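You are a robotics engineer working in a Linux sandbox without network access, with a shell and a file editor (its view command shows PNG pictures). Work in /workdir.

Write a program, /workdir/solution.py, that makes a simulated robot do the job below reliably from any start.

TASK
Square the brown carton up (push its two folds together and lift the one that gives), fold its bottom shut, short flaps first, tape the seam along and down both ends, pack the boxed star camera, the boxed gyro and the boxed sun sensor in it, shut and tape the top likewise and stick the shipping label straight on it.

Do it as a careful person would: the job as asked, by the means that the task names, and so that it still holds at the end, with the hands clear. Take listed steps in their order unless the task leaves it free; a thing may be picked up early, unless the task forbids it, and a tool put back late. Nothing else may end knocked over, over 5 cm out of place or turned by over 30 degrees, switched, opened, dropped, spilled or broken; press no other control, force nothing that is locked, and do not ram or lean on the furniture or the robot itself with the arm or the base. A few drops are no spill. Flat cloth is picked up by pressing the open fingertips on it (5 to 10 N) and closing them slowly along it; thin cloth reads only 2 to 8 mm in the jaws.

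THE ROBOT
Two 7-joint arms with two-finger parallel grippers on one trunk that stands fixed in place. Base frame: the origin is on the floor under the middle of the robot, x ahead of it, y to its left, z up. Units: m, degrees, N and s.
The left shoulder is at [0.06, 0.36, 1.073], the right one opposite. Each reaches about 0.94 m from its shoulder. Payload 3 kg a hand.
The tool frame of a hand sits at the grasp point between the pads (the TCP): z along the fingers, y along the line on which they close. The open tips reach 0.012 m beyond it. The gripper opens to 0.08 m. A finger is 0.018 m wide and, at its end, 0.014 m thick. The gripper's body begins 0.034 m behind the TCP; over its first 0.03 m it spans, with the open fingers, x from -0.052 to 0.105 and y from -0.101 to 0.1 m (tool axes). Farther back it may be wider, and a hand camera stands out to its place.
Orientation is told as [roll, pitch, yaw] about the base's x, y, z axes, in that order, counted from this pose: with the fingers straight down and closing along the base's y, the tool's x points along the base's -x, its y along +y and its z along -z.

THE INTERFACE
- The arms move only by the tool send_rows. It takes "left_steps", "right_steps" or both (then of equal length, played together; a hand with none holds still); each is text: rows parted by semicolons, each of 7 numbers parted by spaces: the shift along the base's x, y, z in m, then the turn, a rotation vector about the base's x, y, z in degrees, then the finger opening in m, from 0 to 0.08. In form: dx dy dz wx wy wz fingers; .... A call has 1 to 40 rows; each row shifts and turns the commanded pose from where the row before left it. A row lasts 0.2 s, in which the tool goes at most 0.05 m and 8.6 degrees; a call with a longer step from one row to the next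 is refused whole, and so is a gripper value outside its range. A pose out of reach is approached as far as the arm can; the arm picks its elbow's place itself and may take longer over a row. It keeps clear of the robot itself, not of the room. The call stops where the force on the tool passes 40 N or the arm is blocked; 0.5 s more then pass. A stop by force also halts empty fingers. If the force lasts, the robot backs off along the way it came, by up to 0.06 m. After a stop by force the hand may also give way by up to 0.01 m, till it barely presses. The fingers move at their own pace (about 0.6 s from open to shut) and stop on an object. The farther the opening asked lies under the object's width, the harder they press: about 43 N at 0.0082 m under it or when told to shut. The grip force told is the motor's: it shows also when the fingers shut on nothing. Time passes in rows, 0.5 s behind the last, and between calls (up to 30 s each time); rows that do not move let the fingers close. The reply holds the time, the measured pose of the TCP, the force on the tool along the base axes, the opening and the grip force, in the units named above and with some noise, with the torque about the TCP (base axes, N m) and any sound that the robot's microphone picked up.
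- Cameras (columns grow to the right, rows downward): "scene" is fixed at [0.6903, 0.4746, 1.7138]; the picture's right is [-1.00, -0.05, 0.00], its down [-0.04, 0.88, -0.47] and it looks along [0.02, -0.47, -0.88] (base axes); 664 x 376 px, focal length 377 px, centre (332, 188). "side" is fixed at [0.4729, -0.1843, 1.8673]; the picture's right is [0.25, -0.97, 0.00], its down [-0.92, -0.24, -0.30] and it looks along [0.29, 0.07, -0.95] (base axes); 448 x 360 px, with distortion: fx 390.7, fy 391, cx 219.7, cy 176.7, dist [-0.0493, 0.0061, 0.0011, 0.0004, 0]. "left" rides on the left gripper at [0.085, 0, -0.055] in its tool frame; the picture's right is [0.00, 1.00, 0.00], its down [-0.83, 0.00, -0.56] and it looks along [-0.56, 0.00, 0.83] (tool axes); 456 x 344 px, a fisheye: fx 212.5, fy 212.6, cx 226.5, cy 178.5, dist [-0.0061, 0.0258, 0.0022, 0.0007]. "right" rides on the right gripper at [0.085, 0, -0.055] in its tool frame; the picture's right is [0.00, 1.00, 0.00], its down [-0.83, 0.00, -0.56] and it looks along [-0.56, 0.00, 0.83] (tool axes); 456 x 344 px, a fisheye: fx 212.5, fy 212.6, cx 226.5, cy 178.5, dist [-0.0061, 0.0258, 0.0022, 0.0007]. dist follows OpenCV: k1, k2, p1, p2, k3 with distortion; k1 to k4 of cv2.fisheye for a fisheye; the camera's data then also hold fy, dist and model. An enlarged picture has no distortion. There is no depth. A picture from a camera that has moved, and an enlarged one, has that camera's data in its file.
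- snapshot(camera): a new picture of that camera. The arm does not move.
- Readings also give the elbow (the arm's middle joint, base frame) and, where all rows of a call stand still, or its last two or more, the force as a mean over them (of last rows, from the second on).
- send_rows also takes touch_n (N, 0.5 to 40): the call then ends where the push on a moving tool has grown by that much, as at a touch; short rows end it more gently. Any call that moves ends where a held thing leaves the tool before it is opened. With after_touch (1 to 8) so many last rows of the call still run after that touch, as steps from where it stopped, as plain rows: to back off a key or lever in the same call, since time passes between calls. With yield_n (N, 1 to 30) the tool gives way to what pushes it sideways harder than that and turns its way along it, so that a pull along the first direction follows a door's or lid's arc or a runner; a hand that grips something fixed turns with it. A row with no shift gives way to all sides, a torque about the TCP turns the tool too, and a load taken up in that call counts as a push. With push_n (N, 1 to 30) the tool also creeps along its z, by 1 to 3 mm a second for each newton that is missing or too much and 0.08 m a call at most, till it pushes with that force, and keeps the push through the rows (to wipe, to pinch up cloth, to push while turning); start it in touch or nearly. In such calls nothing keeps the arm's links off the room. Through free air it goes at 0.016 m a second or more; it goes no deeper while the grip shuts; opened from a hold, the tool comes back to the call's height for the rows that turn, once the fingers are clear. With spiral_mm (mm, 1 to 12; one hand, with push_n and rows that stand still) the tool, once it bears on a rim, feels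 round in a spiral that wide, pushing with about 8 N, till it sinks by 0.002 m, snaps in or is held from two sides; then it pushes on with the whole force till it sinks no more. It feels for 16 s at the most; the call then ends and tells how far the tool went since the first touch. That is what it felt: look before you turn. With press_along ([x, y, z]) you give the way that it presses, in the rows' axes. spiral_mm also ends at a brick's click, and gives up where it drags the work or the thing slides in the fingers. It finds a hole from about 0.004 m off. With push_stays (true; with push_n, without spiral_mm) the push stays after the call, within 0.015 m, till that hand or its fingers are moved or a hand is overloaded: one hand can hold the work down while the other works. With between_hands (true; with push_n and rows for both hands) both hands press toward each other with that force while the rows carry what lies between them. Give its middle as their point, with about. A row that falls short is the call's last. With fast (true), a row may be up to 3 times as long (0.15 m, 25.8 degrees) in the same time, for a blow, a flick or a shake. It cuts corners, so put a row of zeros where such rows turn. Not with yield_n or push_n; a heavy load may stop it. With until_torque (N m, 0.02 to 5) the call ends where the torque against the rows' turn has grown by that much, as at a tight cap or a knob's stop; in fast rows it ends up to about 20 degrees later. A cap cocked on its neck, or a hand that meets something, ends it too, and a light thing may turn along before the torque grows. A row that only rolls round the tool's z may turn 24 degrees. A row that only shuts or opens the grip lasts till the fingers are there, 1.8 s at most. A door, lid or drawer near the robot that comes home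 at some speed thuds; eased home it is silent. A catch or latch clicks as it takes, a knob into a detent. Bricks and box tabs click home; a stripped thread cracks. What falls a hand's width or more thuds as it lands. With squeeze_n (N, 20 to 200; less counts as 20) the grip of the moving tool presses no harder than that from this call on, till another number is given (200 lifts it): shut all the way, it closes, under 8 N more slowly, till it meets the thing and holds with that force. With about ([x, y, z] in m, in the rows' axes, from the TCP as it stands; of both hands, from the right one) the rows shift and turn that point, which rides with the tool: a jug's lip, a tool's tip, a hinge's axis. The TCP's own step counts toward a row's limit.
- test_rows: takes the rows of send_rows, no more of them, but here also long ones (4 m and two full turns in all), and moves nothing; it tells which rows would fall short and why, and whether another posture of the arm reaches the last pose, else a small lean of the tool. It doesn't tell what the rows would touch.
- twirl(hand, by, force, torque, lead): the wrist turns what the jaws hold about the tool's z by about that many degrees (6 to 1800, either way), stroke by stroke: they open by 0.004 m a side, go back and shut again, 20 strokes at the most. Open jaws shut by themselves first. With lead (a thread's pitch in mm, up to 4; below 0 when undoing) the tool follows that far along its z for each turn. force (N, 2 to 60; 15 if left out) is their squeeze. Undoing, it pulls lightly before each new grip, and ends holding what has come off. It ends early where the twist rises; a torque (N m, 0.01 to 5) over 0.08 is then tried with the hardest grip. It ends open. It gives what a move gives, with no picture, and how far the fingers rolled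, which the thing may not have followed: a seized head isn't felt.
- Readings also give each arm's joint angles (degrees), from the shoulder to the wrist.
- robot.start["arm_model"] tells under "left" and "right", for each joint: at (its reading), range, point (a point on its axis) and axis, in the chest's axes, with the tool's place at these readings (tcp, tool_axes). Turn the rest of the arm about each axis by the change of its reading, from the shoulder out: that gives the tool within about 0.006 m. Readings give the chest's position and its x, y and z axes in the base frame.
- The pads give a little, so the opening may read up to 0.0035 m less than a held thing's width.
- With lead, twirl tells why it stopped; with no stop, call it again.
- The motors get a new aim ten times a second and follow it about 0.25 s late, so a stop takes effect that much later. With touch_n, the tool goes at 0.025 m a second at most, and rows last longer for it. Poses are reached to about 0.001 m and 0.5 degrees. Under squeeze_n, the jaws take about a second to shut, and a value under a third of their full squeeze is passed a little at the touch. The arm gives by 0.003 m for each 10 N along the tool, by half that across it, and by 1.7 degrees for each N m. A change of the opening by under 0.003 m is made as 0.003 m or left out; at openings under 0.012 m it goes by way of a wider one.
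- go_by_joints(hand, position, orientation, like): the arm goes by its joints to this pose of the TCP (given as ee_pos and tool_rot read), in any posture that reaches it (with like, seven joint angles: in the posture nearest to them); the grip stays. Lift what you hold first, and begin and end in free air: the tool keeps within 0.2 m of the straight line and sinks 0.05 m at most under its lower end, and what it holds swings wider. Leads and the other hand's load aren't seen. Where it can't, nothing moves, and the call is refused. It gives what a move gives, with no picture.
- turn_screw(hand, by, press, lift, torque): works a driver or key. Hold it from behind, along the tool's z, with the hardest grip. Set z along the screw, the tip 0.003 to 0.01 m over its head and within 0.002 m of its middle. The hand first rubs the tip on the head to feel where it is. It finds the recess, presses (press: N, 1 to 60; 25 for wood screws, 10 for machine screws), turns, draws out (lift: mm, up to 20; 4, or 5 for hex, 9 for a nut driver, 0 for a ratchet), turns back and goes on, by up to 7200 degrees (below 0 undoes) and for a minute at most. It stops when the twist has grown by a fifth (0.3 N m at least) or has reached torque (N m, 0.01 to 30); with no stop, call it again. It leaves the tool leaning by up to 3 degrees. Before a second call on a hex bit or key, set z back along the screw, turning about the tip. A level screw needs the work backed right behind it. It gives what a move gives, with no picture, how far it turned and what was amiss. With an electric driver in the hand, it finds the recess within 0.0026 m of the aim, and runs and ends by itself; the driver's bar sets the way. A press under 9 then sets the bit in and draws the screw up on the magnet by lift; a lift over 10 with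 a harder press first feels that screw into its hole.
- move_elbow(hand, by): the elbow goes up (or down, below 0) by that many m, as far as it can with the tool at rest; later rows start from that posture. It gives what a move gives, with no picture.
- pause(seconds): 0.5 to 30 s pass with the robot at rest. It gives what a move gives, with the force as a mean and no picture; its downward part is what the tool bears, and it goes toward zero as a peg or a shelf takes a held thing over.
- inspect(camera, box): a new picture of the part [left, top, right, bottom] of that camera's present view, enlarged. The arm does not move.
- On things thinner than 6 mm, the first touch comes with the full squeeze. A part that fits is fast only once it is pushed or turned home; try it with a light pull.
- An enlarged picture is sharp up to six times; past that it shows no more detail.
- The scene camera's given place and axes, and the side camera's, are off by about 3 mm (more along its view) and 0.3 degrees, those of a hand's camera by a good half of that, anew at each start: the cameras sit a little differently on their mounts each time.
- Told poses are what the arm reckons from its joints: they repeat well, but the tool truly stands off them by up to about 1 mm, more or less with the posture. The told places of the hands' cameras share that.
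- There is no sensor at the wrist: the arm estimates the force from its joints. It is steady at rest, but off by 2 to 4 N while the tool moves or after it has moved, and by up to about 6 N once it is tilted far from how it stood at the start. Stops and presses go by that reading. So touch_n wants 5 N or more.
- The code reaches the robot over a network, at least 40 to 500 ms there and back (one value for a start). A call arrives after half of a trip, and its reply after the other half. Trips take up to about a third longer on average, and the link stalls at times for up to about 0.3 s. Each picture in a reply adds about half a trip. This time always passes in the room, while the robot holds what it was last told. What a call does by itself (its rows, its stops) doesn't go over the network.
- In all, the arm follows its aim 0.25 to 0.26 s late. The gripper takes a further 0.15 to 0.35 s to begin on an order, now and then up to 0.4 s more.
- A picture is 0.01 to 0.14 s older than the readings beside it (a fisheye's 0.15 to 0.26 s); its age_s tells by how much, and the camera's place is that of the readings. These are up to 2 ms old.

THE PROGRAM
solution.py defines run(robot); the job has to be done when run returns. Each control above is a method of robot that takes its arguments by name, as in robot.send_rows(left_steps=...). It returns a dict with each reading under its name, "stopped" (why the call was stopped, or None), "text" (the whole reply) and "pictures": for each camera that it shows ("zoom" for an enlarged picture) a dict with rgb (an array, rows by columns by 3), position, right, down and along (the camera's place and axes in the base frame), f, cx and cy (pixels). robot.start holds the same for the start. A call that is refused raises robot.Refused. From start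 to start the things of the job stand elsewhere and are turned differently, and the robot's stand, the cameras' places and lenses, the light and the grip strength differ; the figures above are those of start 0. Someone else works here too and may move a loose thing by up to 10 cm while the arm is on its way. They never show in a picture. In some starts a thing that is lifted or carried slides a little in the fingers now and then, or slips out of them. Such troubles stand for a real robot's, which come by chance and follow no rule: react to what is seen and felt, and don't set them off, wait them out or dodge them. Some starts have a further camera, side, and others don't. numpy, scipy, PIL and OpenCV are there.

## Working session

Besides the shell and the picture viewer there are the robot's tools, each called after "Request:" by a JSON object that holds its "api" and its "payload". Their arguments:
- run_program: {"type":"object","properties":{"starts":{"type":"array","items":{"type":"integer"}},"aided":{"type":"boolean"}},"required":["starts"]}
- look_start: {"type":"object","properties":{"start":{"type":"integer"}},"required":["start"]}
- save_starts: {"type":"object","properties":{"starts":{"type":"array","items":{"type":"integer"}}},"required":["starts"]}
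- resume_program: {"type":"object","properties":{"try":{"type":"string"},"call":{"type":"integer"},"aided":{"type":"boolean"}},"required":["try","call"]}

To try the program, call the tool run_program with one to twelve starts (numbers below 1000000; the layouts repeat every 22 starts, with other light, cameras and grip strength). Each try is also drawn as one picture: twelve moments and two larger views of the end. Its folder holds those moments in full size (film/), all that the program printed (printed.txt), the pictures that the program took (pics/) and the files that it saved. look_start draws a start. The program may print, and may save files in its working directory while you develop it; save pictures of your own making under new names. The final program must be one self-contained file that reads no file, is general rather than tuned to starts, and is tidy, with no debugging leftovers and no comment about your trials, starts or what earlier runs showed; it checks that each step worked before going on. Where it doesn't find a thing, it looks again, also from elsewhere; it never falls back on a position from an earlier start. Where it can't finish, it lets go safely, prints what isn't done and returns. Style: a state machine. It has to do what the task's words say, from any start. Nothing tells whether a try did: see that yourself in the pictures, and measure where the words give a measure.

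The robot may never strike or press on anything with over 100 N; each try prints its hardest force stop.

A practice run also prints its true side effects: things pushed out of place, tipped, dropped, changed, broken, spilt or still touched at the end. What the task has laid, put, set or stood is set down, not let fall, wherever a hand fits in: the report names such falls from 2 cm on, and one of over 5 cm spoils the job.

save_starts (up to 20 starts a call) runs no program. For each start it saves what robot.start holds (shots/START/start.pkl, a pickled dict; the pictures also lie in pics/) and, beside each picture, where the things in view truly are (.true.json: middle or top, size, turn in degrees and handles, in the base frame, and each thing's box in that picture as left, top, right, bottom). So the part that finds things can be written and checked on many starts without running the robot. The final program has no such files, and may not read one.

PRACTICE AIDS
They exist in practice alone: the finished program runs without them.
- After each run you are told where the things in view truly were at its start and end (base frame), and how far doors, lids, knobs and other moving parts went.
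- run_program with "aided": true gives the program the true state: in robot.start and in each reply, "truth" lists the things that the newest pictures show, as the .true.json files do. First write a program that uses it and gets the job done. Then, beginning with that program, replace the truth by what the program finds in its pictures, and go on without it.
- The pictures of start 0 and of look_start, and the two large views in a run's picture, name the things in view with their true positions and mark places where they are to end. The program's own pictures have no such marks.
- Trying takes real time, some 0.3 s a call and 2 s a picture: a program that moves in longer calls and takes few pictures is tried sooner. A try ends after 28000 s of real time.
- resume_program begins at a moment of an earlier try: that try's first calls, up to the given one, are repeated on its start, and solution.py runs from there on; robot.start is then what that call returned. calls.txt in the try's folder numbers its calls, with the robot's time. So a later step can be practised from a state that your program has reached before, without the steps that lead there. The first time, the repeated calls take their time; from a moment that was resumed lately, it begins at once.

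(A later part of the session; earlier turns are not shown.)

```bash
cd /workdir && wc -l src/*.py && cat cfg.py && cat build.sh && grep -n "def " src/4_body.py src/6_job.py
```

```text
   296 src/1_base.py
   260 src/2_vision.py
   318 src/3_things.py
   221 src/4_body.py
   317 src/5_paths.py
  1016 src/6_job.py
  2428 total
RESUME=None
WATCH=('square_up','tip_over','fold_','spread','drag','tape','label','pack','push_gyro','set_down','take','_gun','tumble','draw','line_up')
def hook(job): return False
#!/bin/bash
cd /workdir && cat src/[0-9]*.py > job.py && cat job.py tail.py > devjob.py
cat > solution.py <<'F'
import sys, shutil
sys.path.insert(0, '/workdir')
shutil.copy('/workdir/devjob.py', 'devjob_copy.txt')
from devjob import run
F
src/4_body.py:12:def trouble_from(stop):
src/4_body.py:16:def solo(hand, *poses):
src/4_body.py:20:def both_shifted(step, up=0.0, outward=0.0):
src/4_body.py:30:    def __init__(self, robot):
src/4_body.py:37:    def pose(self, hand):
src/4_body.py:41:    def joints(self, hand):
src/4_body.py:44:    def force(self, hand):
src/4_body.py:47:    def blocks(self, hand):
src/4_body.py:50:    def wait(self, seconds):
src/4_body.py:53:    def look(self, *hands):
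src/4_body.py:56:    def picture(self, hand, data):
src/4_body.py:62:    def move(self, steps, speed=0.24, spin=42, dwell=0, touch=None, squeeze=FULL_SQUEEZE):
src/4_body.py:77:    def persist(self, steps, **how):
src/4_body.py:85:    def holds(self, hand):
src/4_body.py:88:    def send(self, paths, touch, squeeze):
src/4_body.py:89:        def row(hand, a, b):
src/4_body.py:108:    def set_grip(self, hand, grip):
src/4_body.py:111:    def let_go(self, hand, opening):
src/4_body.py:115:    def back_off(self):
src/4_body.py:125:    def go_by_joints(self, hand, pose, like, splits=3):
src/4_body.py:140:    def swing_to(self, hand, pose, like):
src/4_body.py:150:    def swept(self, hand, poses):
src/4_body.py:153:    def route(self, hand, goal, obstacles):
src/4_body.py:163:    def low_route(self, hand, goal, obstacles):
src/4_body.py:168:        def over(pose, up):
src/4_body.py:171:        def is_clear(pose):
src/4_body.py:179:    def travel(self, goals, obstacles, like=None):
src/4_body.py:197:    def change_posture(self, hand, goal, posture):
src/4_body.py:199:        def ways_aloft(pose, q):
src/4_body.py:214:    def keep_posture(self, hand, like=None):
src/6_job.py:16:def moved(a, b, period=360):
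src/6_job.py:20:def is_small(slip, shift, turn):
src/6_job.py:24:def points_ahead(x):
src/6_job.py:34:    def __init__(self, robot):
src/6_job.py:42:    def run(self):
src/6_job.py:46:    def step(self):
src/6_job.py:61:    def blocks(self, *names):
src/6_job.py:64:    def carton_blocks(self):
src/6_job.py:67:    def obstacles(self, *but):
src/6_job.py:70:    def travel(self, goals, like=None):
src/6_job.py:73:    def look_from(self, goals, carton=None):
src/6_job.py:80:    def in_front(self, name):
src/6_job.py:86:    def decoys(self, name):
src/6_job.py:90:    def locate(self, name, pictures, near=None):
src/6_job.py:100:    def search(self, *names):
src/6_job.py:118:    def still_there(self, name, pictures):
src/6_job.py:130:    def fit_carton(self, pictures, form, x, wide=False):
src/6_job.py:138:    def see_carton(self, *options):
src/6_job.py:152:    def rim(self, above=0.0):
src/6_job.py:157:    def take(self, name, hand, way, pose, width):
src/6_job.py:178:    def lift(self):
src/6_job.py:182:    def set_down(self, pose, opening, above=0.03):
src/6_job.py:192:    def put_on_table(self, x, pose):
src/6_job.py:200:    def reach_for_gun(self):
src/6_job.py:208:    def take_gun(self):
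src/6_job.py:217:    def move_gun(self, spot):
src/6_job.py:224:    def gun_slip(self):
src/6_job.py:232:    def way_cost(self, hand, way, obstacles):
src/6_job.py:241:    def way_strain(self, hand, way, obstacles):
src/6_job.py:252:    def best_way(self, options, obstacles):
src/6_job.py:262:    def best_grip(self, name, grips, obstacles):
src/6_job.py:266:    def take_box(self, name, grips):
src/6_job.py:281:    def parked(self, hand):
src/6_job.py:288:    def move_box_aside(self, name, needed):
src/6_job.py:295:    def put_box_down(self, grip, stance, needed):
src/6_job.py:306:        def easy(hold):
src/6_job.py:319:    def survey(self):
src/6_job.py:324:    def choose_spots(self):
src/6_job.py:333:        def room_at(y):
src/6_job.py:342:    def work_room(self):
src/6_job.py:348:    def needed_room(self):
src/6_job.py:351:    def gun_places(self):
src/6_job.py:356:    def gun_room(x):
src/6_job.py:359:    def gun_spot(self):
src/6_job.py:367:        def cost(x):
src/6_job.py:379:    def better_moved_now(self, name):
src/6_job.py:386:    def make_room(self):
src/6_job.py:403:    def square_up(self):
src/6_job.py:406:        def from_now(stages):
src/6_job.py:427:    def check_squared(self):
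src/6_job.py:438:    def tip_over(self):
src/6_job.py:453:    def check_tipped(self):
src/6_job.py:463:    def fold_short_flaps(self):
src/6_job.py:478:    def drag(self, hand, short, to):
src/6_job.py:494:    def taping_place(self):
src/6_job.py:497:    def turn_for_taping(self):
src/6_job.py:501:    def fold_long_flaps(self):
src/6_job.py:518:    def is_lined_up(self):
src/6_job.py:522:    def line_up(self):
src/6_job.py:535:    def gun_is_astray(self):
src/6_job.py:540:    def raise_gun(self, pose):
src/6_job.py:553:    def tape(self):
src/6_job.py:561:        def beside_seam(up, out=0.0):
src/6_job.py:564:        def roll(hold, *stations, **how):
src/6_job.py:570:        def dab_far_wall(up, first=-0.118):
src/6_job.py:622:    def put_gun_back(self):
src/6_job.py:628:    def check_tape(self):
src/6_job.py:640:    def spread_flaps(self):
src/6_job.py:657:    def turn_for_packing(self):
src/6_job.py:661:    def packed_place(self, name):
src/6_job.py:666:    def pack(self):
src/6_job.py:681:    def after_packing(self, name):
src/6_job.py:688:    def see_packed(self, name, pictures):
src/6_job.py:692:    def is_in_carton(self, name):
src/6_job.py:698:    def push_gyro_to_wall(self):
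src/6_job.py:702:        def at(back, up=0.0):
src/6_job.py:717:    def take_label(self):
src/6_job.py:732:    def label_slip(self):
src/6_job.py:739:    def lay_label(self):
src/6_job.py:743:        def at(*stage, **how):
src/6_job.py:764:    def check_laid(self):
src/6_job.py:771:    def press_label(self):
src/6_job.py:781:    def check_label(self):
src/6_job.py:792:    def tick_off(self, step):
src/6_job.py:795:    def free_hands(self):
src/6_job.py:808:    def see_carton_again(self):
src/6_job.py:813:    def recover(self):
src/6_job.py:829:    def set_right(self):
src/6_job.py:850:    def examine(self, name):
src/6_job.py:862:    def tumble(self, name):
src/6_job.py:872:    def gun_is_handy(self, x):
src/6_job.py:876:    def gun_fits(self, x, room):
src/6_job.py:882:    def way_to_touch(self, name, x, ways, berth=0.0):
src/6_job.py:889:    def approach(self, hand, pose):
src/6_job.py:893:    def draw(self, name, hands, tops, is_good):
src/6_job.py:923:    def draw_box(self, name):
src/6_job.py:927:        def is_good(there, margin):
src/6_job.py:935:    def draw_gun(self, x):
src/6_job.py:936:        def is_good(there, margin):
src/6_job.py:947:    def topple_plan(self, x):
src/6_job.py:955:    def topple_gun(self, x, hand, start, end):
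src/6_job.py:961:    def flip_plan(self, x):
src/6_job.py:983:    def flip_gun(self, grip, spot, way):
src/6_job.py:999:    def finish(self):
src/6_job.py:1015:def run(robot):
```

```bash
cd /workdir && cat src/4_body.py
```

```text
# ---------------------------------------------------------------- moving

FULL_SQUEEZE = 200


class Knock(Trouble):
    """An arm has run into something, which is not to be repeated often."""


def trouble_from(stop):
    return Knock(stop) if "limit" in stop or "blocked" in stop else Trouble(stop)


def solo(hand, *poses):
    return [{hand: pose} for pose in poses]


def both_shifted(step, up=0.0, outward=0.0):
    return {hand: shifted(pose, UP * up + LEFT * SIDE[hand] * outward) for hand, pose in step.items()}


class Body:
    """The robot. A step of a move gives a pose for one hand or for both."""

    ROW_TIME = 0.2
    SAFE_HEIGHT = 1.07

    def __init__(self, robot):
        self.robot, self.readings = robot, dict(robot.start)
        self.arms = {hand: Arm(robot.start, hand) for hand in HANDS}
        self.aim = {hand: gripping(self.pose(hand), OPEN) for hand in HANDS}
        self.load = {hand: np.empty((0, 3)) for hand in HANDS}
        self.white, self.heard, self.squeeze, self.cramped = {}, "", FULL_SQUEEZE, False

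    def pose(self, hand):
        turn = Rotation.from_euler("xyz", self.readings[hand + "_tool_rot"], degrees=True).as_matrix()
        return Pose(vec(*self.readings[hand + "_ee_pos"]), turn @ FINGERS_DOWN, self.readings[hand + "_grip_width"])

    def joints(self, hand):
        return vec(*self.readings[hand + "_joint angles"])

    def force(self, hand):
        return vec(*self.readings[hand + "_force"])

    def blocks(self, hand):
        return hand_blocks(self.pose(hand)) + self.arms[hand].link_blocks(self.joints(hand))

    def wait(self, seconds):
        self.readings.update(self.robot.pause(seconds=seconds))

    def look(self, *hands):
        return [self.picture(hand, self.robot.snapshot(camera=hand)["pictures"][hand]) for hand in hands]

    def picture(self, hand, data):
        picture = Picture(data, hand_blocks(self.pose(hand), camera=False) + self.blocks(OTHER[hand]),
                          self.white.get(hand))
        self.white[hand] = picture.white
        return picture

    def move(self, steps, speed=0.24, spin=42, dwell=0, touch=None, squeeze=FULL_SQUEEZE):
        """Go straight from step to step. With touch, tell whether a push of that many newtons ended the move."""
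        paths = {hand: [self.aim[hand]] for hand in HANDS if any(hand in step for step in steps)}
        for step in steps:
            ends = {hand: step.get(hand, path[-1]) for hand, path in paths.items()}
            n = max(strides(paths[h][-1], ends[h], speed * self.ROW_TIME, spin * self.ROW_TIME) for h in paths)
            for hand, path in paths.items():
                path += divided(path[-1], ends[hand], n)
        for path in paths.values():
            path += path[-1:] * dwell
        for first in range(0, len(path) - 1, 40):
            if self.send({hand: path[first:first + 41] for hand, path in paths.items()}, touch, squeeze):
                return True
        return False

    def persist(self, steps, **how):
        """A move that must not be left half way: after one knock, it goes on slowly from where the hands are."""
        try:
            self.move(steps, **how)
        except Knock:
            distances = [sum(np.linalg.norm(step[hand].p - self.aim[hand].p) for hand in step) for step in steps]
            self.move(steps[np.argmin(distances):], speed=0.03)

    def holds(self, hand):
        return len(self.load[hand]) > 0

    def send(self, paths, touch, squeeze):
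        def row(hand, a, b):
            grip = 0 if self.holds(hand) else b.grip
            return " ".join(f"{v:.5f}" for v in (*(b.p - a.p), *rot_vector(b.R @ a.R.T), grip))

        rows = {hand + "_steps": "; ".join(map(partial(row, hand), path, path[1:])) for hand, path in paths.items()}
        limits = {"touch_n": touch, "squeeze_n": squeeze if squeeze != self.squeeze else None}
        reply = self.robot.send_rows(**rows, **{name: limit for name, limit in limits.items() if limit})
        self.squeeze, self.cramped = squeeze, "other arm" in reply["text"]
        self.readings.update(reply)
        self.heard = " ".join(line for line in reply["text"].splitlines() if line.startswith("heard"))
        self.aim.update({hand: path[-1] for hand, path in paths.items()})
        short = any(np.linalg.norm(self.pose(hand).p - self.aim[hand].p) > 0.025 for hand in paths)
        if not reply["stopped"] and not short:
            return False
        self.aim = {hand: gripping(self.pose(hand), self.aim[hand].grip) for hand in HANDS}
        if touch and "as much as was asked" in (reply["stopped"] or ""):
            return True
        raise trouble_from(reply["stopped"] or "a pose is out of reach")

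    def set_grip(self, hand, grip):
        self.move(solo(hand, gripping(self.aim[hand], grip)), dwell=3)

    def let_go(self, hand, opening):
        self.load[hand] = np.empty((0, 3))
        self.set_grip(hand, opening)

    def back_off(self):
        """Free the hands from whatever they touch, and the arms from each other, and raise them."""
        apart = 0.05 if self.cramped else 0
        for hand in HANDS:
            if not self.holds(hand):
                self.set_grip(hand, min(self.pose(hand).grip + 0.015, OPEN))
        back = {hand: shifted(aim, aim.R[:, 2] * (0 if self.holds(hand) else -0.02)) for hand, aim in self.aim.items()}
        self.move([both_shifted(back, up=0.025, outward=apart)], speed=0.05)
        self.move([{hand: self.arms[hand].lifted(aim, self.SAFE_HEIGHT) for hand, aim in self.aim.items()}], speed=0.12)

    def go_by_joints(self, hand, pose, like, splits=3):
        """Go to the pose in a posture like this one; in two legs where the tool would dip or the robot finds no way."""
        arm = self.arms[hand]
        postures = np.linspace(self.joints(hand), like, 13)
        heights = [arm.forward(q)[0][2] for q in postures]
        level = min(heights[0], heights[-1])
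        if splits < 2 or min(heights) > level - 0.03:
            try:
                return self.swing_to(hand, pose, like)
            except self.robot.Refused:
                if not splits:
                    raise
        self.go_by_joints(hand, arm.lifted(Pose(*arm.forward(postures[6])[:2], 0), level), postures[6], splits - 1)
        self.go_by_joints(hand, pose, like, splits - 1)

    def swing_to(self, hand, pose, like):
        angles = Rotation.from_matrix(pose.R @ FINGERS_DOWN).as_euler("xyz", degrees=True)
        reply = self.robot.go_by_joints(hand=hand, position=pose.p.tolist(), orientation=angles.tolist(),
                                        like=[float(a) for a in like])
        self.readings.update(reply)
        arrived = not reply["stopped"] and strides(self.pose(hand), pose, 0.004, 2) == 1
        self.aim[hand] = gripping(pose if arrived else self.pose(hand), self.aim[hand].grip)
        if reply["stopped"]:
            raise trouble_from(reply["stopped"])

    def swept(self, hand, poses):
        return np.vstack([hand_points(poses)] + [pose.p + self.load[hand] @ pose.R.T for pose in poses])

    def route(self, hand, goal, obstacles):
        """Three poses that lead to the goal, as low as is clear of the obstacles."""
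        start, arm = self.aim[hand], self.arms[hand]
        needed = min(0.03, clearance(self.swept(hand, [start, goal]), obstacles)) - 0.004
        for height in (0, 0.92, 0.97, 1.02, 1.07, 1.12):
            route = [arm.lifted(start, height), arm.lifted(goal, height), goal]
            if clearance(self.swept(hand, densely([start, *route])), obstacles) >= needed:
                break
        return route

    def low_route(self, hand, goal, obstacles):
        """Poses that carry a thing to the goal, no higher over the table and the obstacles than it has to be."""
        start, arm = self.aim[hand], self.arms[hand]
        way, overreach = densely([start, goal], 0.035, 12), max(map(arm.overreach, (start, goal)))

        def over(pose, up):
            return arm.drawn_in(shifted(pose, UP * up), overreach)

        def is_clear(pose):
            points = self.swept(hand, [pose])
            return points[:, 2].min() > TABLE + 0.035 and clearance(points, obstacles) > 0.025

        ups = [next((up for up in np.arange(0, 0.3, 0.012) if is_clear(over(pose, up))), 0.3) for pose in way]
        return [over(pose, max(up - 0.03 * max(abs(i - j) - 1, 0) for j, up in enumerate(ups)))
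                for i, pose in enumerate(way)] + [goal]

    def travel(self, goals, obstacles, like=None):
        """Bring the hands to their goals through free air, by the joints where rows would end in a poor posture."""
        routes = {}
        for hand, goal in goals.items():
            arm, plan = self.arms[hand], self.low_route if self.holds(hand) else self.route
            route = plan(hand, goal, obstacles)
            best = arm.posture(goal) if like is None else arm.inverse(goal, like, ease=0)
            if best is None:
                raise Trouble("a pose is out of reach")
            reached = arm.follow(self.joints(hand), route)
            if reached is None or like is not None or arm.strain(reached) > arm.strain(best) + 2:
                self.change_posture(hand, goal, best)
                route = plan(hand, goal, obstacles)
            routes[hand] = route
        self.move([{hand: pose for hand, pose in zip(routes, poses) if pose}
                   for poses in itertools.zip_longest(*routes.values())])
        self.aim.update({hand: gripping(self.pose(hand), goal.grip) for hand, goal in goals.items()})

    def change_posture(self, hand, goal, posture):
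        """High above the table, go by the joints to a pose from which rows lead to the goal in this posture."""
        def ways_aloft(pose, q):
            for outward in (0.25, 0.1, -1):
                x, y, z = pose.p
                aloft = vec(min(x, 0.72), SIDE[hand] * max(SIDE[hand] * y, outward), max(z, self.SAFE_HEIGHT))
                way = [arm.lifted(pose, 0.95), arm.drawn_in(pose._replace(p=aloft))]
                reached = arm.follow(q, way)
                if reached is not None:
                    return way, reached
            return [arm.lifted(pose, 1.0)], q

        arm = self.arms[hand]
        self.move(solo(hand, *ways_aloft(self.aim[hand], self.joints(hand))[0]))
        way, like = ways_aloft(goal, posture)
        self.go_by_joints(hand, way[-1], like)

    def keep_posture(self, hand, like=None):
        """Where the arm has drifted from its best posture, or from the one asked for, bring it back in place."""
        arm, pose, q = self.arms[hand], self.aim[hand], self.joints(hand)
        best = arm.posture(pose) if like is None else arm.inverse(pose, like, ease=0)
        if best is None:
            return
        if arm.strain(q) > arm.strain(best) + 1.5 if like is None else np.abs(q - best).max() > 20:
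            self.go_by_joints(hand, pose, best)
```

```bash
cd /workdir && sed -n 1,180p src/6_job.py
```

```text
# ---------------------------------------------------------------- the job

Grasp = namedtuple("Grasp", "name hand place pose")

SURVEY_PLACES = [{"left": vec(0.67, 0.27, 1.1), "right": vec(0.67, -0.22, 1.1)},
                 {"left": vec(0.62, 0.45, 1.15), "right": vec(0.62, -0.45, 1.15)},
                 {"left": vec(0.72, 0.15, 1.12), "right": vec(0.72, -0.15, 1.12)}]
WATCH_EYES = [{"left": vec(-0.12, 0.3, 0.44), "right": vec(-0.12, -0.3, 0.44)},
              {"left": vec(0.04, 0.34, 0.42), "right": vec(0.04, -0.34, 0.42)}]
CLOSE_EYES = [vec(-0.12, 0.2, 0.25), vec(-0.1, -0.06, 0.28)]
TAPE_EYES = {"left": vec(-0.25, 0.2, 0.16), "right": vec(0.16, -0.24, 0.12)}


def moved(a, b, period=360):
    return np.linalg.norm(a[:2] - b[:2]) > 0.012 or abs(wrap(a[2] - b[2], period)) > 8


def is_small(slip, shift, turn):
    return np.hypot(*slip[:2]) < shift and abs(slip[2]) < turn


def points_ahead(x):
    return abs(wrap(x[2])) < 45


class Job:
    """Each state is a method that returns the name of the next one. After a trouble, recover leads back to the work."""

    ATTEMPTS = defaultdict(lambda: 8, tape=12, set_right=16)
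    RESUMED_AT = {"square_up": "check_squared", "tip_over": "check_tipped", "lay_label": "check_laid"}

    def __init__(self, robot):
        self.body = Body(robot)
        self.state, self.interrupted, self.visits, self.tapings = "survey", None, Counter(), Counter()
        self.to_do = ["squaring", "bottom", *PACKING, "top", "label"]
        self.places, self.edges, self.fallen, self.ruled_out = {}, {}, set(), {}
        self.form, self.carton = "flat", None
        self.work_y = self.tape_y = self.upend_y = self.gun_home = self.gun_rest = self.grasp = self.handle = None

    def run(self):
        while self.state != "done":
            self.step()

    def step(self):
        stage = self.state, self.form, len(self.to_do)
        self.visits[stage] += 1
        state = self.state if self.visits[stage] <= self.ATTEMPTS[self.state] else "finish"
        try:
            self.state = getattr(self, state)()
        except (Trouble, self.body.robot.Refused) as trouble:
            print(f"{state}: {trouble}")
            self.visits[stage] += 2 * isinstance(trouble, Knock)
            if state not in ("recover", "set_right"):
                self.interrupted = self.RESUMED_AT.get(state, state)
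            self.state = "recover"

    # ------------------------------------------------------------ looking

    def blocks(self, *names):
        return [b for name in names if name in self.places for b in MODELS[name].blocks(self.places[name])]

    def carton_blocks(self):
        return [] if self.carton is None else MODELS[self.form].blocks(self.carton)

    def obstacles(self, *but):
        return self.blocks(*(name for name in self.places if name not in but)) + self.carton_blocks()

    def travel(self, goals, like=None):
        self.body.travel(goals, self.obstacles(), like)

    def look_from(self, goals, carton=None):
        obstacles = self.blocks(*self.places) + (carton or self.carton_blocks())
        self.body.travel({hand: self.body.arms[hand].drawn_in(goal) for hand, goal in goals.items()}, obstacles)
        for hand in goals:
            self.body.keep_posture(hand)
        return self.body.look(*goals)

    def in_front(self, name):
        """What may hide a thing. The flat carton is too low to hide a loose one."""
        others = ("tape gun", "label feeder") if name in LOOSE_THINGS else LOOSE_THINGS
        hiding = self.blocks(*(other for other in others if other != name))
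        return hiding + (self.carton_blocks() if self.form != "flat" or name == "leaflet" else [])

    def decoys(self, name):
        """What may be taken for a loose thing by its colour."""
        return self.blocks("label feeder") if name in BOXES else []

    def locate(self, name, pictures, near=None):
        """Find a thing anywhere on the table; a fallen box in any stance that the fingers have not ruled out."""
        hidden, decoys = self.in_front(name), self.decoys(name)
        if name not in self.fallen:
            return find(name, pictures, hidden, decoys)
        if name == "tape gun":
            return find_fallen_gun(pictures, hidden, self.blocks("leaflet") + self.carton_blocks(), near)
        stances = [stance for stance in (FLAT, ON_SIDE, ON_END) if stance != self.ruled_out.get(name)]
        return find_fallen_box(name, pictures, hidden, decoys, self.obstacles(name), stances, near)

    def search(self, *names):
        """Look over the whole table for these things, from further places while one is missing."""
        missing = list(names)
        for places in SURVEY_PLACES:
            pictures = self.look_from({hand: Pose(place, FINGERS_DOWN, OPEN) for hand, place in places.items()})
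            for name in list(missing):
                x = self.locate(name, pictures)
                if x is not None and name == "flat":
                    self.carton = x
                elif x is not None:
                    self.places[name] = x
                if x is not None:
                    missing.remove(name)
            if set(missing) <= {"leaflet"}:
                return pictures
        self.fallen.update(set(missing) & {"tape gun", *BOXES})
        raise Trouble("cannot find the " + " and the ".join(missing).replace("flat", "carton"))

    def still_there(self, name, pictures):
        """Fit a loose thing anew in close pictures; tell whether it was where it had been."""
        before = self.places[name]
        x = find(name, pictures, self.in_front(name), self.decoys(name), [before])
        if x is None:
            self.search(name)
            return False
        if name in BOXES and x[3] == ON_END:  # Its nearly square top tells the turn badly.
            x[2] = before[2]
        self.places[name] = x
        return not moved(before, x, 180 if name in BOXES else 360)

    def fit_carton(self, pictures, form, x, wide=False):
        guesses = [x] + ([np.r_[x[:4], 20, 20, x[6:]], np.r_[x[:6], 10, 10]] if form in RIM else [])
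        if wide:
            changes = [(*shift, 0) for shift in itertools.product((-0.06, 0, 0.06), repeat=2)]
            changes += [(0, 0, turn) for turn in (-60, -30, 30, 60)]
            guesses = [np.r_[x[:3] + change, x[3:]] for change in changes]
        return find(form, pictures, self.blocks("tape gun", "label feeder"), self.blocks("leaflet"), guesses)

    def see_carton(self, *options):
        """Look at the carton and note how it stands: as it was last seen, or as one of these (form, parameters)."""
        options = [(form, np.array(x, float)) for form, x in options] or [(self.form, self.carton)]
        foot = placed(options[0][1])[0]
        for eyes in WATCH_EYES:
            goals = {hand: looking(foot + eye, foot + UP * 0.1) for hand, eye in eyes.items()}
            pictures = self.look_from(goals, MODELS[options[0][0]].blocks(options[0][1]))
            for wide, (form, x) in itertools.product((False, True), options):
                found = self.fit_carton(pictures, form, x, wide)
                if found is not None:
                    self.form, self.carton = form, found
                    return pictures
        raise Trouble("the carton does not stand as it should")

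    def rim(self, above=0.0):
        return placed(self.carton, RIM[self.form] + above)

    # ------------------------------------------------------------ picking up and setting down

    def take(self, name, hand, way, pose, width):
        """Come down on a thing by this way and grip it. It is then held as if gripped at the pose."""
        body = self.body
        body.move(solo(hand, way[0]))
        if body.move(solo(hand, *way[1:]), speed=0.06, spin=20, touch=10):
            raise Trouble(f"the fingers have met something on their way to the {name}")
        body.set_grip(hand, 0.0)
        picture, = body.look(hand)
        felt = body.pose(hand).grip
        if abs(felt - width) > 0.005 and name in BOXES and np.abs(BOXES[name].size[1:] - felt).min() < 0.003:
            self.fallen.add(name)
            self.ruled_out[name] = self.places[name][3]
            raise Trouble(f"the {name} lies on another face")
        if abs(felt - width) > 0.005 or not lies_at(name, self.places[name], picture):
            raise Trouble(f"the fingers missed the {name}")
        self.ruled_out.pop(name, None)
        blocks = self.blocks(name)
        body.load[hand] = (skin(blocks, 0.03) - pose.p) @ pose.R
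        self.grasp = Grasp(name, hand, self.places.pop(name), pose)
        return picture

    def lift(self):
        hand = self.grasp.hand
        self.body.move(solo(hand, shifted(self.body.aim[hand], UP * 0.025)), speed=0.08)
```

```bash
cd /workdir && sed -n 398,850p src/6_job.py
```

```text
        self.move_gun(gun_spot)
        return "make_room"

    # ------------------------------------------------------------ states: the carton

    def square_up(self):
        body, before = self.body, self.carton

        def from_now(stages):
            return [stage._replace(opening=max(stage.opening, before[3])) for stage in stages]

        sliding, opening = from_now(SLIDING), from_now(OPENING)
        self.travel(both_shifted(squaring_step(before, self.work_y, sliding[0]), up=0.14))
        x = self.fit_carton(body.look(*HANDS), self.form, before)
        if x is None or moved(before, x):
            return "survey" if self.form == "flat" else "check_squared"
        x = self.carton = (before + x) / 2
        steps = [squaring_step(x, self.work_y, stage) for stage in sliding]
        body.move([both_shifted(steps[0], up=0.012)], speed=0.15)
        body.move(steps[:2], speed=0.025)
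        body.move(squaring_steps(x, self.work_y, sliding[1:5]), speed=0.1)
        body.move(steps[5:], speed=0.02, dwell=1)
        if self.form == "flat" and body.force("left")[1] - body.force("right")[1] < 12:
            raise Trouble("the hands do not feel the carton's folds")
        body.move(squaring_steps(x, self.work_y, opening), speed=0.06, dwell=5)
        body.persist(squaring_steps(x, self.work_y, EASING), speed=0.08)
        body.move([both_shifted(body.aim, up=0.04, outward=0.025)])
        return "check_squared"

    def check_squared(self):
        self.see_carton(("lying", (WORK_X, self.work_y, 0, 78)), ("lying", (WORK_X, self.work_y, 0, 25)),
                        ("lying", self.carton))
        if self.carton[3] < 8:
            self.form, self.carton[3] = "flat", 2
            return "survey"
        if self.carton[3] < 60:
            return "square_up"
        self.tick_off("squaring")
        return "tip_over"

    def tip_over(self):
        body, tip = self.body, tipping(self.form, self.carton, self.work_y if self.form == "lying" else self.upend_y)
        beside = tipping_step(tip, 0, 0.018)
        self.travel(both_shifted(beside, up=0.1, outward=0.02))
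        body.move([beside], speed=0.15)
        body.move([tipping_step(tip, 0, -0.007)], speed=0.03, dwell=1)
        if body.force("left")[1] - body.force("right")[1] < 10:
            raise Trouble("the hands do not feel the carton's walls")
        arc = [tipping_step(tip, share, -0.007, tip.height) for share in np.linspace(0, 1, 7)]
        body.persist(arc + [tipping_step(tip, 1, -0.007, lift=0.008)], speed=0.1, spin=30)
        body.move([tipping_step(tip, 1, -0.007)], speed=0.02)
        body.move([tipping_step(tip, 1, 0.02)], speed=0.05)
        body.move([both_shifted(body.aim, up=0.1, outward=0.04)])
        return "check_tipped"

    def check_tipped(self):
        before = self.form
        after = {"lying": ("bottom", (WORK_X, self.work_y, 0, 0, 0, 0, 0, 0)),
                 "bottom": ("on end", (WORK_X + 0.01, self.upend_y, 0)),
                 "on end": ("top", (WORK_X + 0.01, self.upend_y, 90, 0, 0, 0, 0, 0))}
        self.see_carton(after[before], (before, self.carton))
        if self.form in (before, "on end"):
            return "tip_over"
        return "fold_short_flaps" if self.form == "bottom" else "spread_flaps"

    def fold_short_flaps(self):
        body, step = self.body, partial(short_flap_step, *self.rim())
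        self.travel(both_shifted(step(0, 0.045, 30, 0.04), up=0.07))
        overbent = (105, 0.045, 25), (120, 0.045, 17), (135, 0.044, 10), (150, 0.042, 3), (166, 0.04, 0)
        down = [step(angle, 0.045, 30) for angle in range(60, 91, 15)] + [step(*stage) for stage in overbent]
        body.move([step(0, 0.045, 30, 0.02)] + [step(angle, 0.045, 30) for angle in range(0, 60, 15)], speed=0.08)
        body.move(down, speed=0.06, dwell=20)
        body.move(down[::-1], speed=0.08)
        body.move([both_shifted(body.aim, up=0.1, outward=0.1)])
        self.carton[4:6] = 90
        self.see_carton()
        if min(self.carton[4:6]) < 60:
            raise Trouble("a short flap has sprung back")
        return "turn_for_taping"

    def drag(self, hand, short, to):
        """Pinch a flap and draw the carton to another place and turn."""
        body, x = self.body, self.carton
        angle, grip = (x[4], 0.04) if short else (np.clip(x[7], -15, 5), OPEN)
        way = [flap_pinch(placed(at, RIM[self.form])[0], at[2], short, angle, 0.0) for at in np.linspace(x[:3], to, 9)]
        self.travel({OTHER[hand]: self.parked(OTHER[hand])})
        self.travel({hand: shifted(way[0], way[0].R[:, 2] * -0.06, grip)})
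        body.move(solo(hand, gripping(way[0], grip)), speed=0.1)
        body.set_grip(hand, 0.0)
        body.move(solo(hand, *way), speed=0.1)
        body.set_grip(hand, grip)
        body.move(solo(hand, shifted(way[-1], way[-1].R[:, 2] * -0.06, grip)))
        self.see_carton((self.form, (*to, *x[3:])))
        if np.linalg.norm(self.carton[:2] - to[:2]) > 0.015 or abs(self.carton[2] - to[2]) > 4:
            raise Trouble("the carton has not followed the hand")

    def taping_place(self):
        return vec(TAPE_X, self.tape_y, TAPE_TURN)

    def turn_for_taping(self):
        self.drag("right", False, self.taping_place())
        return "fold_long_flaps"

    def fold_long_flaps(self):
        body, step = self.body, partial(long_flap_step, *self.rim())
        first = min(*self.carton[6:8], 0)
        tilt = 30 - 0.7 * first
        self.travel(both_shifted(step(first, 0.06, tilt, 0.03), up=0.07))
        body.move([step(first, 0.06, tilt, 0.015)], speed=0.12)
        inward = [step(first * 0.55, 0.06, 30 - 0.42 * first)]
        inward += [step(angle, 0.05, 30 + max(0, angle - 15) / 6) for angle in (0, 15, 30, 45)]
        down = [step(angle, 0.05, 40) for angle in (60, 75, 90, 97)]
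        body.move(inward + down, speed=0.05, dwell=25)
        body.move(down[::-1] + [step(45, 0.05, 40), step(30, 0.05, 40)], speed=0.08)
        self.carton[6:8] = 52
        self.see_carton()
        if min(self.carton[6:8]) < 38:
            raise Trouble("a long flap has sprung back")
        return "tape"

    def is_lined_up(self):
        overreach = self.body.arms["right"].overreach(taping_pose(*self.rim(SHUT), -0.147, -0.05, 12))
        return overreach < -0.012 and is_small(self.carton[:3] - self.taping_place(), 0.03, 8)

    def line_up(self):
        """Take a carton that has shifted between both hands, and slide it back to the place for taping."""
        body, x, to = self.body, self.carton, self.taping_place()
        step = partial(clasping, RIM[self.form] - 0.025)
        self.travel(both_shifted(step(x, 0.02), up=0.1))
        if body.move([step(x, 0.02)], touch=10):
            raise Trouble("the fingers have met the carton's top")
        body.move([step(x, -0.006)], speed=0.03, dwell=1)
        body.move([step(at, -0.006) for at in np.linspace(x[:3], to, 6)] + [step(to, 0.02)], speed=0.04, spin=15)
        body.move([both_shifted(body.aim, up=0.1)])
        self.see_carton((self.form, (*to, *x[3:])))
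        return "tape"

    def gun_is_astray(self):
        """Whether the arm would come too near the other one in raising the gun from where it lies."""
        x = self.places["tape gun"]
        return np.linalg.norm(x[:2] - self.gun_rest[:2]) > 0.12 or not points_ahead(x)

    def raise_gun(self, pose):
        """Pick the gun up and hold it ready for taping; tell how it has slipped on the way."""
        self.take_gun()
        arm = self.body.arms["right"]
        tipping_poses = [arm.drawn_in(at, arm.overreach(self.grasp.pose)) for at in tipping_up(self.grasp.place)]
        self.body.move(solo("right", *tipping_poses), speed=0.1, spin=25)
        self.travel({"right": pose})
        self.body.keep_posture("right", TAPE_POSTURE)
        slip = self.gun_slip()
        if slip is None or not is_small(slip, 0.004, 7):
            raise Trouble("the tape gun has slid in the fingers")
        return slip

    def tape(self):
        if not self.is_lined_up():
            return "line_up"
        if self.gun_is_astray():
            self.move_gun(self.gun_rest)
        body, (top, M) = self.body, self.rim(SHUT)
        across, seam = M[:, 0], M[:, 1]

        def beside_seam(up, out=0.0):
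            return touching(top + across * (0.055 + out) + seam * 0.032 + UP * up, UP, leaning(across, -40), OPEN)

        def roll(hold, *stations, **how):
            poses = [making_up_for(taping_pose(top, M, *at), slip) for at in stations]
            body.move([{"left": hold, "right": pose} for pose in poses], **how)
            if body.pose("right").grip > 0.027:
                raise Trouble("the tape gun has caught on the carton")

        def dab_far_wall(up, first=-0.118):
            """Press briskly, as weak jaws yield to a slow push, and deeper each time until tape is heard to unroll."""
            for along in np.arange(first, -0.104, 0.004):
                roll(hold, (-0.131, up, 12), (along, up, 12), speed=0.1, dwell=1)
                if "rip" in body.heard:
                    break
            return along

        self.reach_for_gun()
        body.keep_posture("right", GUN_POSTURE)
        hold, shut = shutting(top, M, 90, 0.007), [shutting(top, M, angle) for angle in (38, 50, 58, 66, 74, 82, 90)]
        self.travel({"left": shifted(shutting(top, M, 45), UP * 0.08)})
        body.move(solo("left", shut[0]))
        body.move(solo("left", *shut, hold), speed=0.017, dwell=2)
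        try:
            slip = self.raise_gun(taping_pose(top - across * 0.16, M, -0.15, -0.01, 12))
        except Trouble:
            body.move(solo("left", *shut[::-1]), speed=0.03)
            raise
        roll(hold, (-0.147, -0.05, 12), (-0.136, -0.05, 12), speed=0.15)
        along = dab_far_wall(-0.05)
        for up in (-0.033, -0.016):
            roll(hold, (along + 0.002, up, 12), speed=0.05)
            if "rip" not in body.heard:
                along = dab_far_wall(up, along)
        roll(hold, (-0.127, -0.008, 12), (-0.127, 0.008, 12), (-0.117, 0.015, 12), speed=0.03)
        roll(hold, (-0.104, 0.014, 12), (-0.1, 0.003, 12), speed=0.02)
        roll(hold, (0, 0.003, 5), speed=0.05)
        body.move(solo("left", shifted(hold, UP * 0.045), shifted(hold, UP * 0.055 + across * 0.12),
                       beside_seam(0.05, 0.05), beside_seam(0.01)))
        hold = beside_seam(-0.009)
        roll(hold, (0, 0.003, 5), speed=0.02)
        roll(hold, (0.05, 0.002, -25), (0.085, 0.001, -55), (0.104, 0, -70), speed=0.08, spin=35)
        roll(hold, (0.114, 0.011, -74), (0.128, 0.008, -78), (0.135, -0.003, -82), (0.134, -0.014, -85), speed=0.03)
        roll(hold, (0.105, -0.014, -85), touch=6)
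        held = slipped(body.pose("right"), slip)
        wall = np.clip((held.p + held.R @ GUN_ROLLER - top) @ seam, 0.115, 0.124)
        roll(hold, (wall - 0.006, -0.014, -85), speed=0.02, dwell=1)
        roll(hold, (wall - 0.006, -0.055, -85), speed=0.03)
        roll(hold, (wall - 0.004, -0.055, -45), speed=0.1, spin=25)
        for angle in range(-35, -22, 4):
            roll(hold, (wall - 0.001, -0.055, angle), speed=0.05, dwell=1)
            if "snap" in body.heard:
                break
        roll(hold, (0.16, -0.048, -35), speed=0.06)
        body.move([{"left": beside_seam(0.03), "right": taping_pose(top - across * 0.14, M, 0.16, -0.03, -35)},
                   {"left": beside_seam(0.09, 0.15), "right": taping_pose(top - across * 0.17, M, 0.04, -0.03, -45)}],
                  speed=0.2)
        self.carton[4:8] = 90
        self.tapings[self.form] += 1
        return "put_gun_back"

    def put_gun_back(self):
        spot = self.gun_home if self.form == "top" else self.gun_rest
        if self.grasp or moved(self.places["tape gun"], spot):
            self.move_gun(spot)
        return "check_tape"

    def check_tape(self):
        top = self.rim(SHUT)[0]
        pictures = self.look_from({hand: looking(top + eye, top - UP * 0.03) for hand, eye in TAPE_EYES.items()})
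        pictures += self.see_carton()
        far_end, seam, near_end = taped_shares(pictures, *self.rim(SHUT))
        if seam < 0.65 or min(far_end, near_end) < 0.8 and self.tapings[self.form] < 3:
            return "tape"
        if min(far_end, near_end) < 0.8:
            print(f"The tape on the {self.form} may not reach down both ends.")
        self.tick_off(self.form)
        return "tip_over" if self.form == "bottom" else "take_label"

    def spread_flaps(self):
        """Bend the long flaps outward, to make room for the hand."""
        body, step = self.body, partial(long_flap_step, *self.rim(), inside=True)
        first = max(*self.carton[6:8], 0)
        self.travel(both_shifted(step(first, 0.055, 20, 0.016), up=0.045))
        body.move([step(first, 0.055, 20, 0.016)], speed=0.08)
        body.move([step(angle, 0.055, 20) for angle in (-20, -40, -55, -65)], speed=0.04, dwell=20)
        body.move([step(-45, 0.055, 20), step(-30, 0.06, 20)], speed=0.06)
        body.move([both_shifted(body.aim, up=0.06)])
        self.carton[6:8] = -35
        self.see_carton()
        if max(self.carton[6:8]) > -22:
            raise Trouble("a long flap has sprung back")
        return "turn_for_packing"

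    # ------------------------------------------------------------ states: packing

    def turn_for_packing(self):
        self.drag("left", True, PACKING_PLACE)
        return "pack"

    def packed_place(self, name):
        way, (rim, M) = PACKING[name], self.rim()
        middle = rim + M[:, 0] * way.across
        return box_place(*middle[:2], self.carton[2] + 90 * way.long_grip, FLAT, FLOOR + way.floor)

    def pack(self):
        body, name = self.body, self.to_do[0]
        grip = self.take_box(name, packing_grips(name))
        if grip is None:
            self.move_box_aside(name, self.needed_room())
            return "pack"
        way = PACKING[name]
        pose = box_grip(name, self.packed_place(name), -self.rim()[1][:, 0], way.lean, way.overhang, 0.0)
        self.travel({grip.hand: raised(pose, 0.975)})
        body.move(solo(grip.hand, shifted(pose, UP * 0.1)), speed=0.15)
        self.set_down(pose, OPEN if way.long_grip else 0.07)
        body.move(solo(grip.hand, raised(body.aim[grip.hand], 0.975)), speed=0.12)
        self.see_packed(name, body.look(grip.hand))
        return self.after_packing(name)

    def after_packing(self, name):
        self.tick_off(name)
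        if name == "gyro":
            return "push_gyro_to_wall"
        self.see_carton()
        return "pack" if self.to_do[0] in BOXES else "fold_short_flaps"

    def see_packed(self, name, pictures):
        if find(name, pictures, near=[self.packed_place(name)]) is None:
            raise Trouble(f"the {name} is not seen in the carton")

    def is_in_carton(self, name):
        rim, M = self.rim()
        picture, _ = self.look_from({"left": looking(rim + vec(-0.05, 0.02, 0.28), rim), "right": self.parked("right")})
        return any(np.all(np.abs((np.r_[spot, 0] - rim) @ M)[:2] < (HALF_WIDTH, HALF_LENGTH))
                   for spot in picture.spots(BOXES[name].colour, 0.05, 6e-4))

    def push_gyro_to_wall(self):
        body, hand, (rim, M) = self.body, "right", self.rim()
        foot = vec(*rim[:2], FLOOR + 0.036)

        def at(back, up=0.0):
            return Pose(foot - M[:, 0] * back + UP * up, leaning(-M[:, 0], min(17 + 400 * back, 35)), 0.02)

        self.travel({"left": self.parked("left")})
        self.travel({hand: at(0.047, 0.18)})
        body.move(solo(hand, at(0.047, 0.05)), speed=0.15)
        if not body.move(solo(hand, at(0.047)), touch=10):
            body.move(solo(hand, at(0.008)), speed=0.03)
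        body.move(solo(hand, at(0.03, 0.01), at(0.03, 0.18)), speed=0.12)
        self.see_packed("gyro", body.look(hand))
        self.see_carton()
        return "pack"

    # ------------------------------------------------------------ states: the label

    def take_label(self):
        body, feeder = self.body, self.places["label feeder"]
        label = placed(feeder, FEEDER_TOP)[0]
        self.travel({"right": self.parked("right")})
        if not self.still_there("label feeder", self.look_from({"left": looking(label + vec(-0.14, 0, 0.2), label)})):
            return "take_label"
        at = partial(peeling, self.places["label feeder"])
        self.travel({"left": at(0.075, 0.03, 0.03)}, PINCH_POSTURE)
        body.move(solo("left", at(0.06, 0.003, 0.03)), speed=0.1)
        body.move(solo("left", at(0.018, 0.003, 0.03), at(0.0195, 0.016, 0.03)), speed=0.04)
        body.set_grip("left", 0.0)
        body.load["left"] = (label_corners(*placed(feeder, FEEDER_TOP)) - body.aim["left"].p) @ body.aim["left"].R
        body.move(solo("left", at(0.06, 0.02, 0.0), at(0.12, 0.075, 0.0, 38)), speed=0.05)
        return "lay_label"

    def label_slip(self):
        """How the label, whose far end lies on the carton, has slid in the fingers; None if it is not in them."""
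        shape = partial(held_label_shape, self.body.pose("left"))
        guesses = [(0, 0, turn, 20, 48) for turn in (0, -15, 15)]
        seen = fit(self.body.look(*HANDS), shape, guesses, (0.004, 0.004, 4, 4, 4))
        return seen.x[:3] if seen.match > 0.6 and is_small(seen.x, 0.03, 45) else None

    def lay_label(self):
        """Lay the label's far end on the carton, set it straight, and hold it down while the fingers let go."""
        body, x, slip = self.body, label_on(np.r_[self.carton, LABEL_PLACE]), np.zeros(3)

        def at(*stage, **how):
            return making_up_for(laying(x, *stage, **how), slip)

        self.travel({"right": shifted(pressing(x, 0.07, 0.07, -35), LEFT * -0.05)})
        body.move(solo("left", raised(body.aim["left"], at(48, 38, 0.04).p[2]), at(48, 38, 0.04)), speed=0.15)
        for tries_left in (2, 1, 0):
            body.move(solo("left", at(48, 38, 0.005), at(30, 43), at(14, 48)), speed=0.03, spin=15)
            seen = self.label_slip()
            if seen is None or is_small(seen - slip, 0.012, 4) or not tries_left:
                break
            body.move(solo("left", at(30, 43), at(48, 38, 0.03)), speed=0.05, spin=20)
            slip = seen
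            body.move(solo("left", at(48, 38, 0.03)), speed=0.05, spin=20)
        body.move(solo("right", pressing(x, 0.036, 0.03, -35)), speed=0.1)
        body.move(solo("right", pressing(x, 0.036, -0.006, -35)), speed=0.03, dwell=3)
        body.let_go("left", 0.014)
        body.move(solo("left", at(14, 48, grip=0.02, back=0.03)), speed=0.02)
        body.move(solo("left", at(14, 48, grip=0.02, back=0.08)), speed=0.08)
        body.move(solo("right", pressing(x, 0.036, 0.06, -35)), speed=0.1)
        return "check_laid"

    def check_laid(self):
        if self.body.holds("left"):
            self.see_carton()
            return "lay_label"
        self.see_carton(("top", self.carton[:8]), ("labelled", np.r_[self.carton[:8], LABEL_PLACE]))
        return "press_label" if self.form == "labelled" else "take_label"

    def press_label(self):
        body, x = self.body, label_on(self.carton)
        self.travel({"left": self.parked("left")})
        self.travel({"right": pressing(x, 0.036, 0.04)})
        for along in (0.036, 0, -0.038):
            body.move(solo("right", pressing(x, along, 0.024)), speed=0.1)
            body.move(solo("right", pressing(x, along, -0.006)), speed=0.03, dwell=5)
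            body.move(solo("right", pressing(x, along, 0.024)), speed=0.06)
        return "check_label"

    def check_label(self):
        self.see_carton()
        leeway = HALF_WIDTH - LABEL_HALF_WIDTH + 0.005, HALF_LENGTH - 1.5 * LABEL_THIRD, 8
        if np.all(np.abs(self.carton[8:]) < leeway):
            self.tick_off("label")
        else:
            print("The label sticks askew or over an edge.")
        return "finish"

    # ------------------------------------------------------------ states: after a trouble, and at the end

    def tick_off(self, step):
        self.to_do = [other for other in self.to_do if other != step]

    def free_hands(self):
        """Draw the hands back, and set a box or the gun down where it was taken from, unless it is lost."""
        body, grasp = self.body, self.grasp
        body.wait(1)
        if grasp and body.pose(grasp.hand).grip < 0.012:
            body.let_go(grasp.hand, 0.0)
            self.fallen.add(grasp.name)
            self.grasp = None
        body.back_off()
        if self.grasp:
            self.travel({OTHER[grasp.hand]: self.parked(OTHER[grasp.hand])})
            self.put_on_table(grasp.place, grasp.pose)

    def see_carton_again(self):
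        """Look at the carton, unless the interrupted work begins with that."""
        if self.form != "flat" and not self.interrupted.startswith("check"):
            self.see_carton()

    def recover(self):
        """Free the hands and see where things are now."""
        self.free_hands()
        if self.form == "flat" and self.interrupted != "check_squared":
            self.interrupted = "survey"
        self.see_carton_again()
        name = self.to_do[0]
        if self.interrupted == "pack" and name in BOXES and name not in self.places and self.is_in_carton(name):
            self.fallen.discard(name)
            self.interrupted = self.after_packing(name)
        if "top" in self.to_do:
            self.search("tape gun", *(name for name in BOXES if name in self.to_do))
            if self.edges and not self.gun_is_handy(self.places["tape gun"]):
                self.fallen.add("tape gun")
        return "set_right"

    def set_right(self):
        """Take one step toward having a fallen thing lie flat and within reach; with none left, go on with the work."""
        if not self.fallen:
            return self.interrupted
        name = min(self.fallen)
        x = self.examine(name)
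        if name in BOXES and is_propped(x):
            self.move_box_aside(name, self.needed_room())
        elif x[3] == FLAT and (name in BOXES or self.gun_is_handy(x)):
            self.fallen.remove(name)
            self.see_carton_again()
        elif name in BOXES:
            self.tumble(name)
        elif x[3] == UPSIDE_DOWN and (plan := self.flip_plan(x)):
            self.flip_gun(*plan)
        elif x[3] >= ON_ROLL and (plan := self.topple_plan(x)):
            self.topple_gun(x, *plan)
        else:
            self.draw_gun(x)
        return "set_right"

    def examine(self, name):
```

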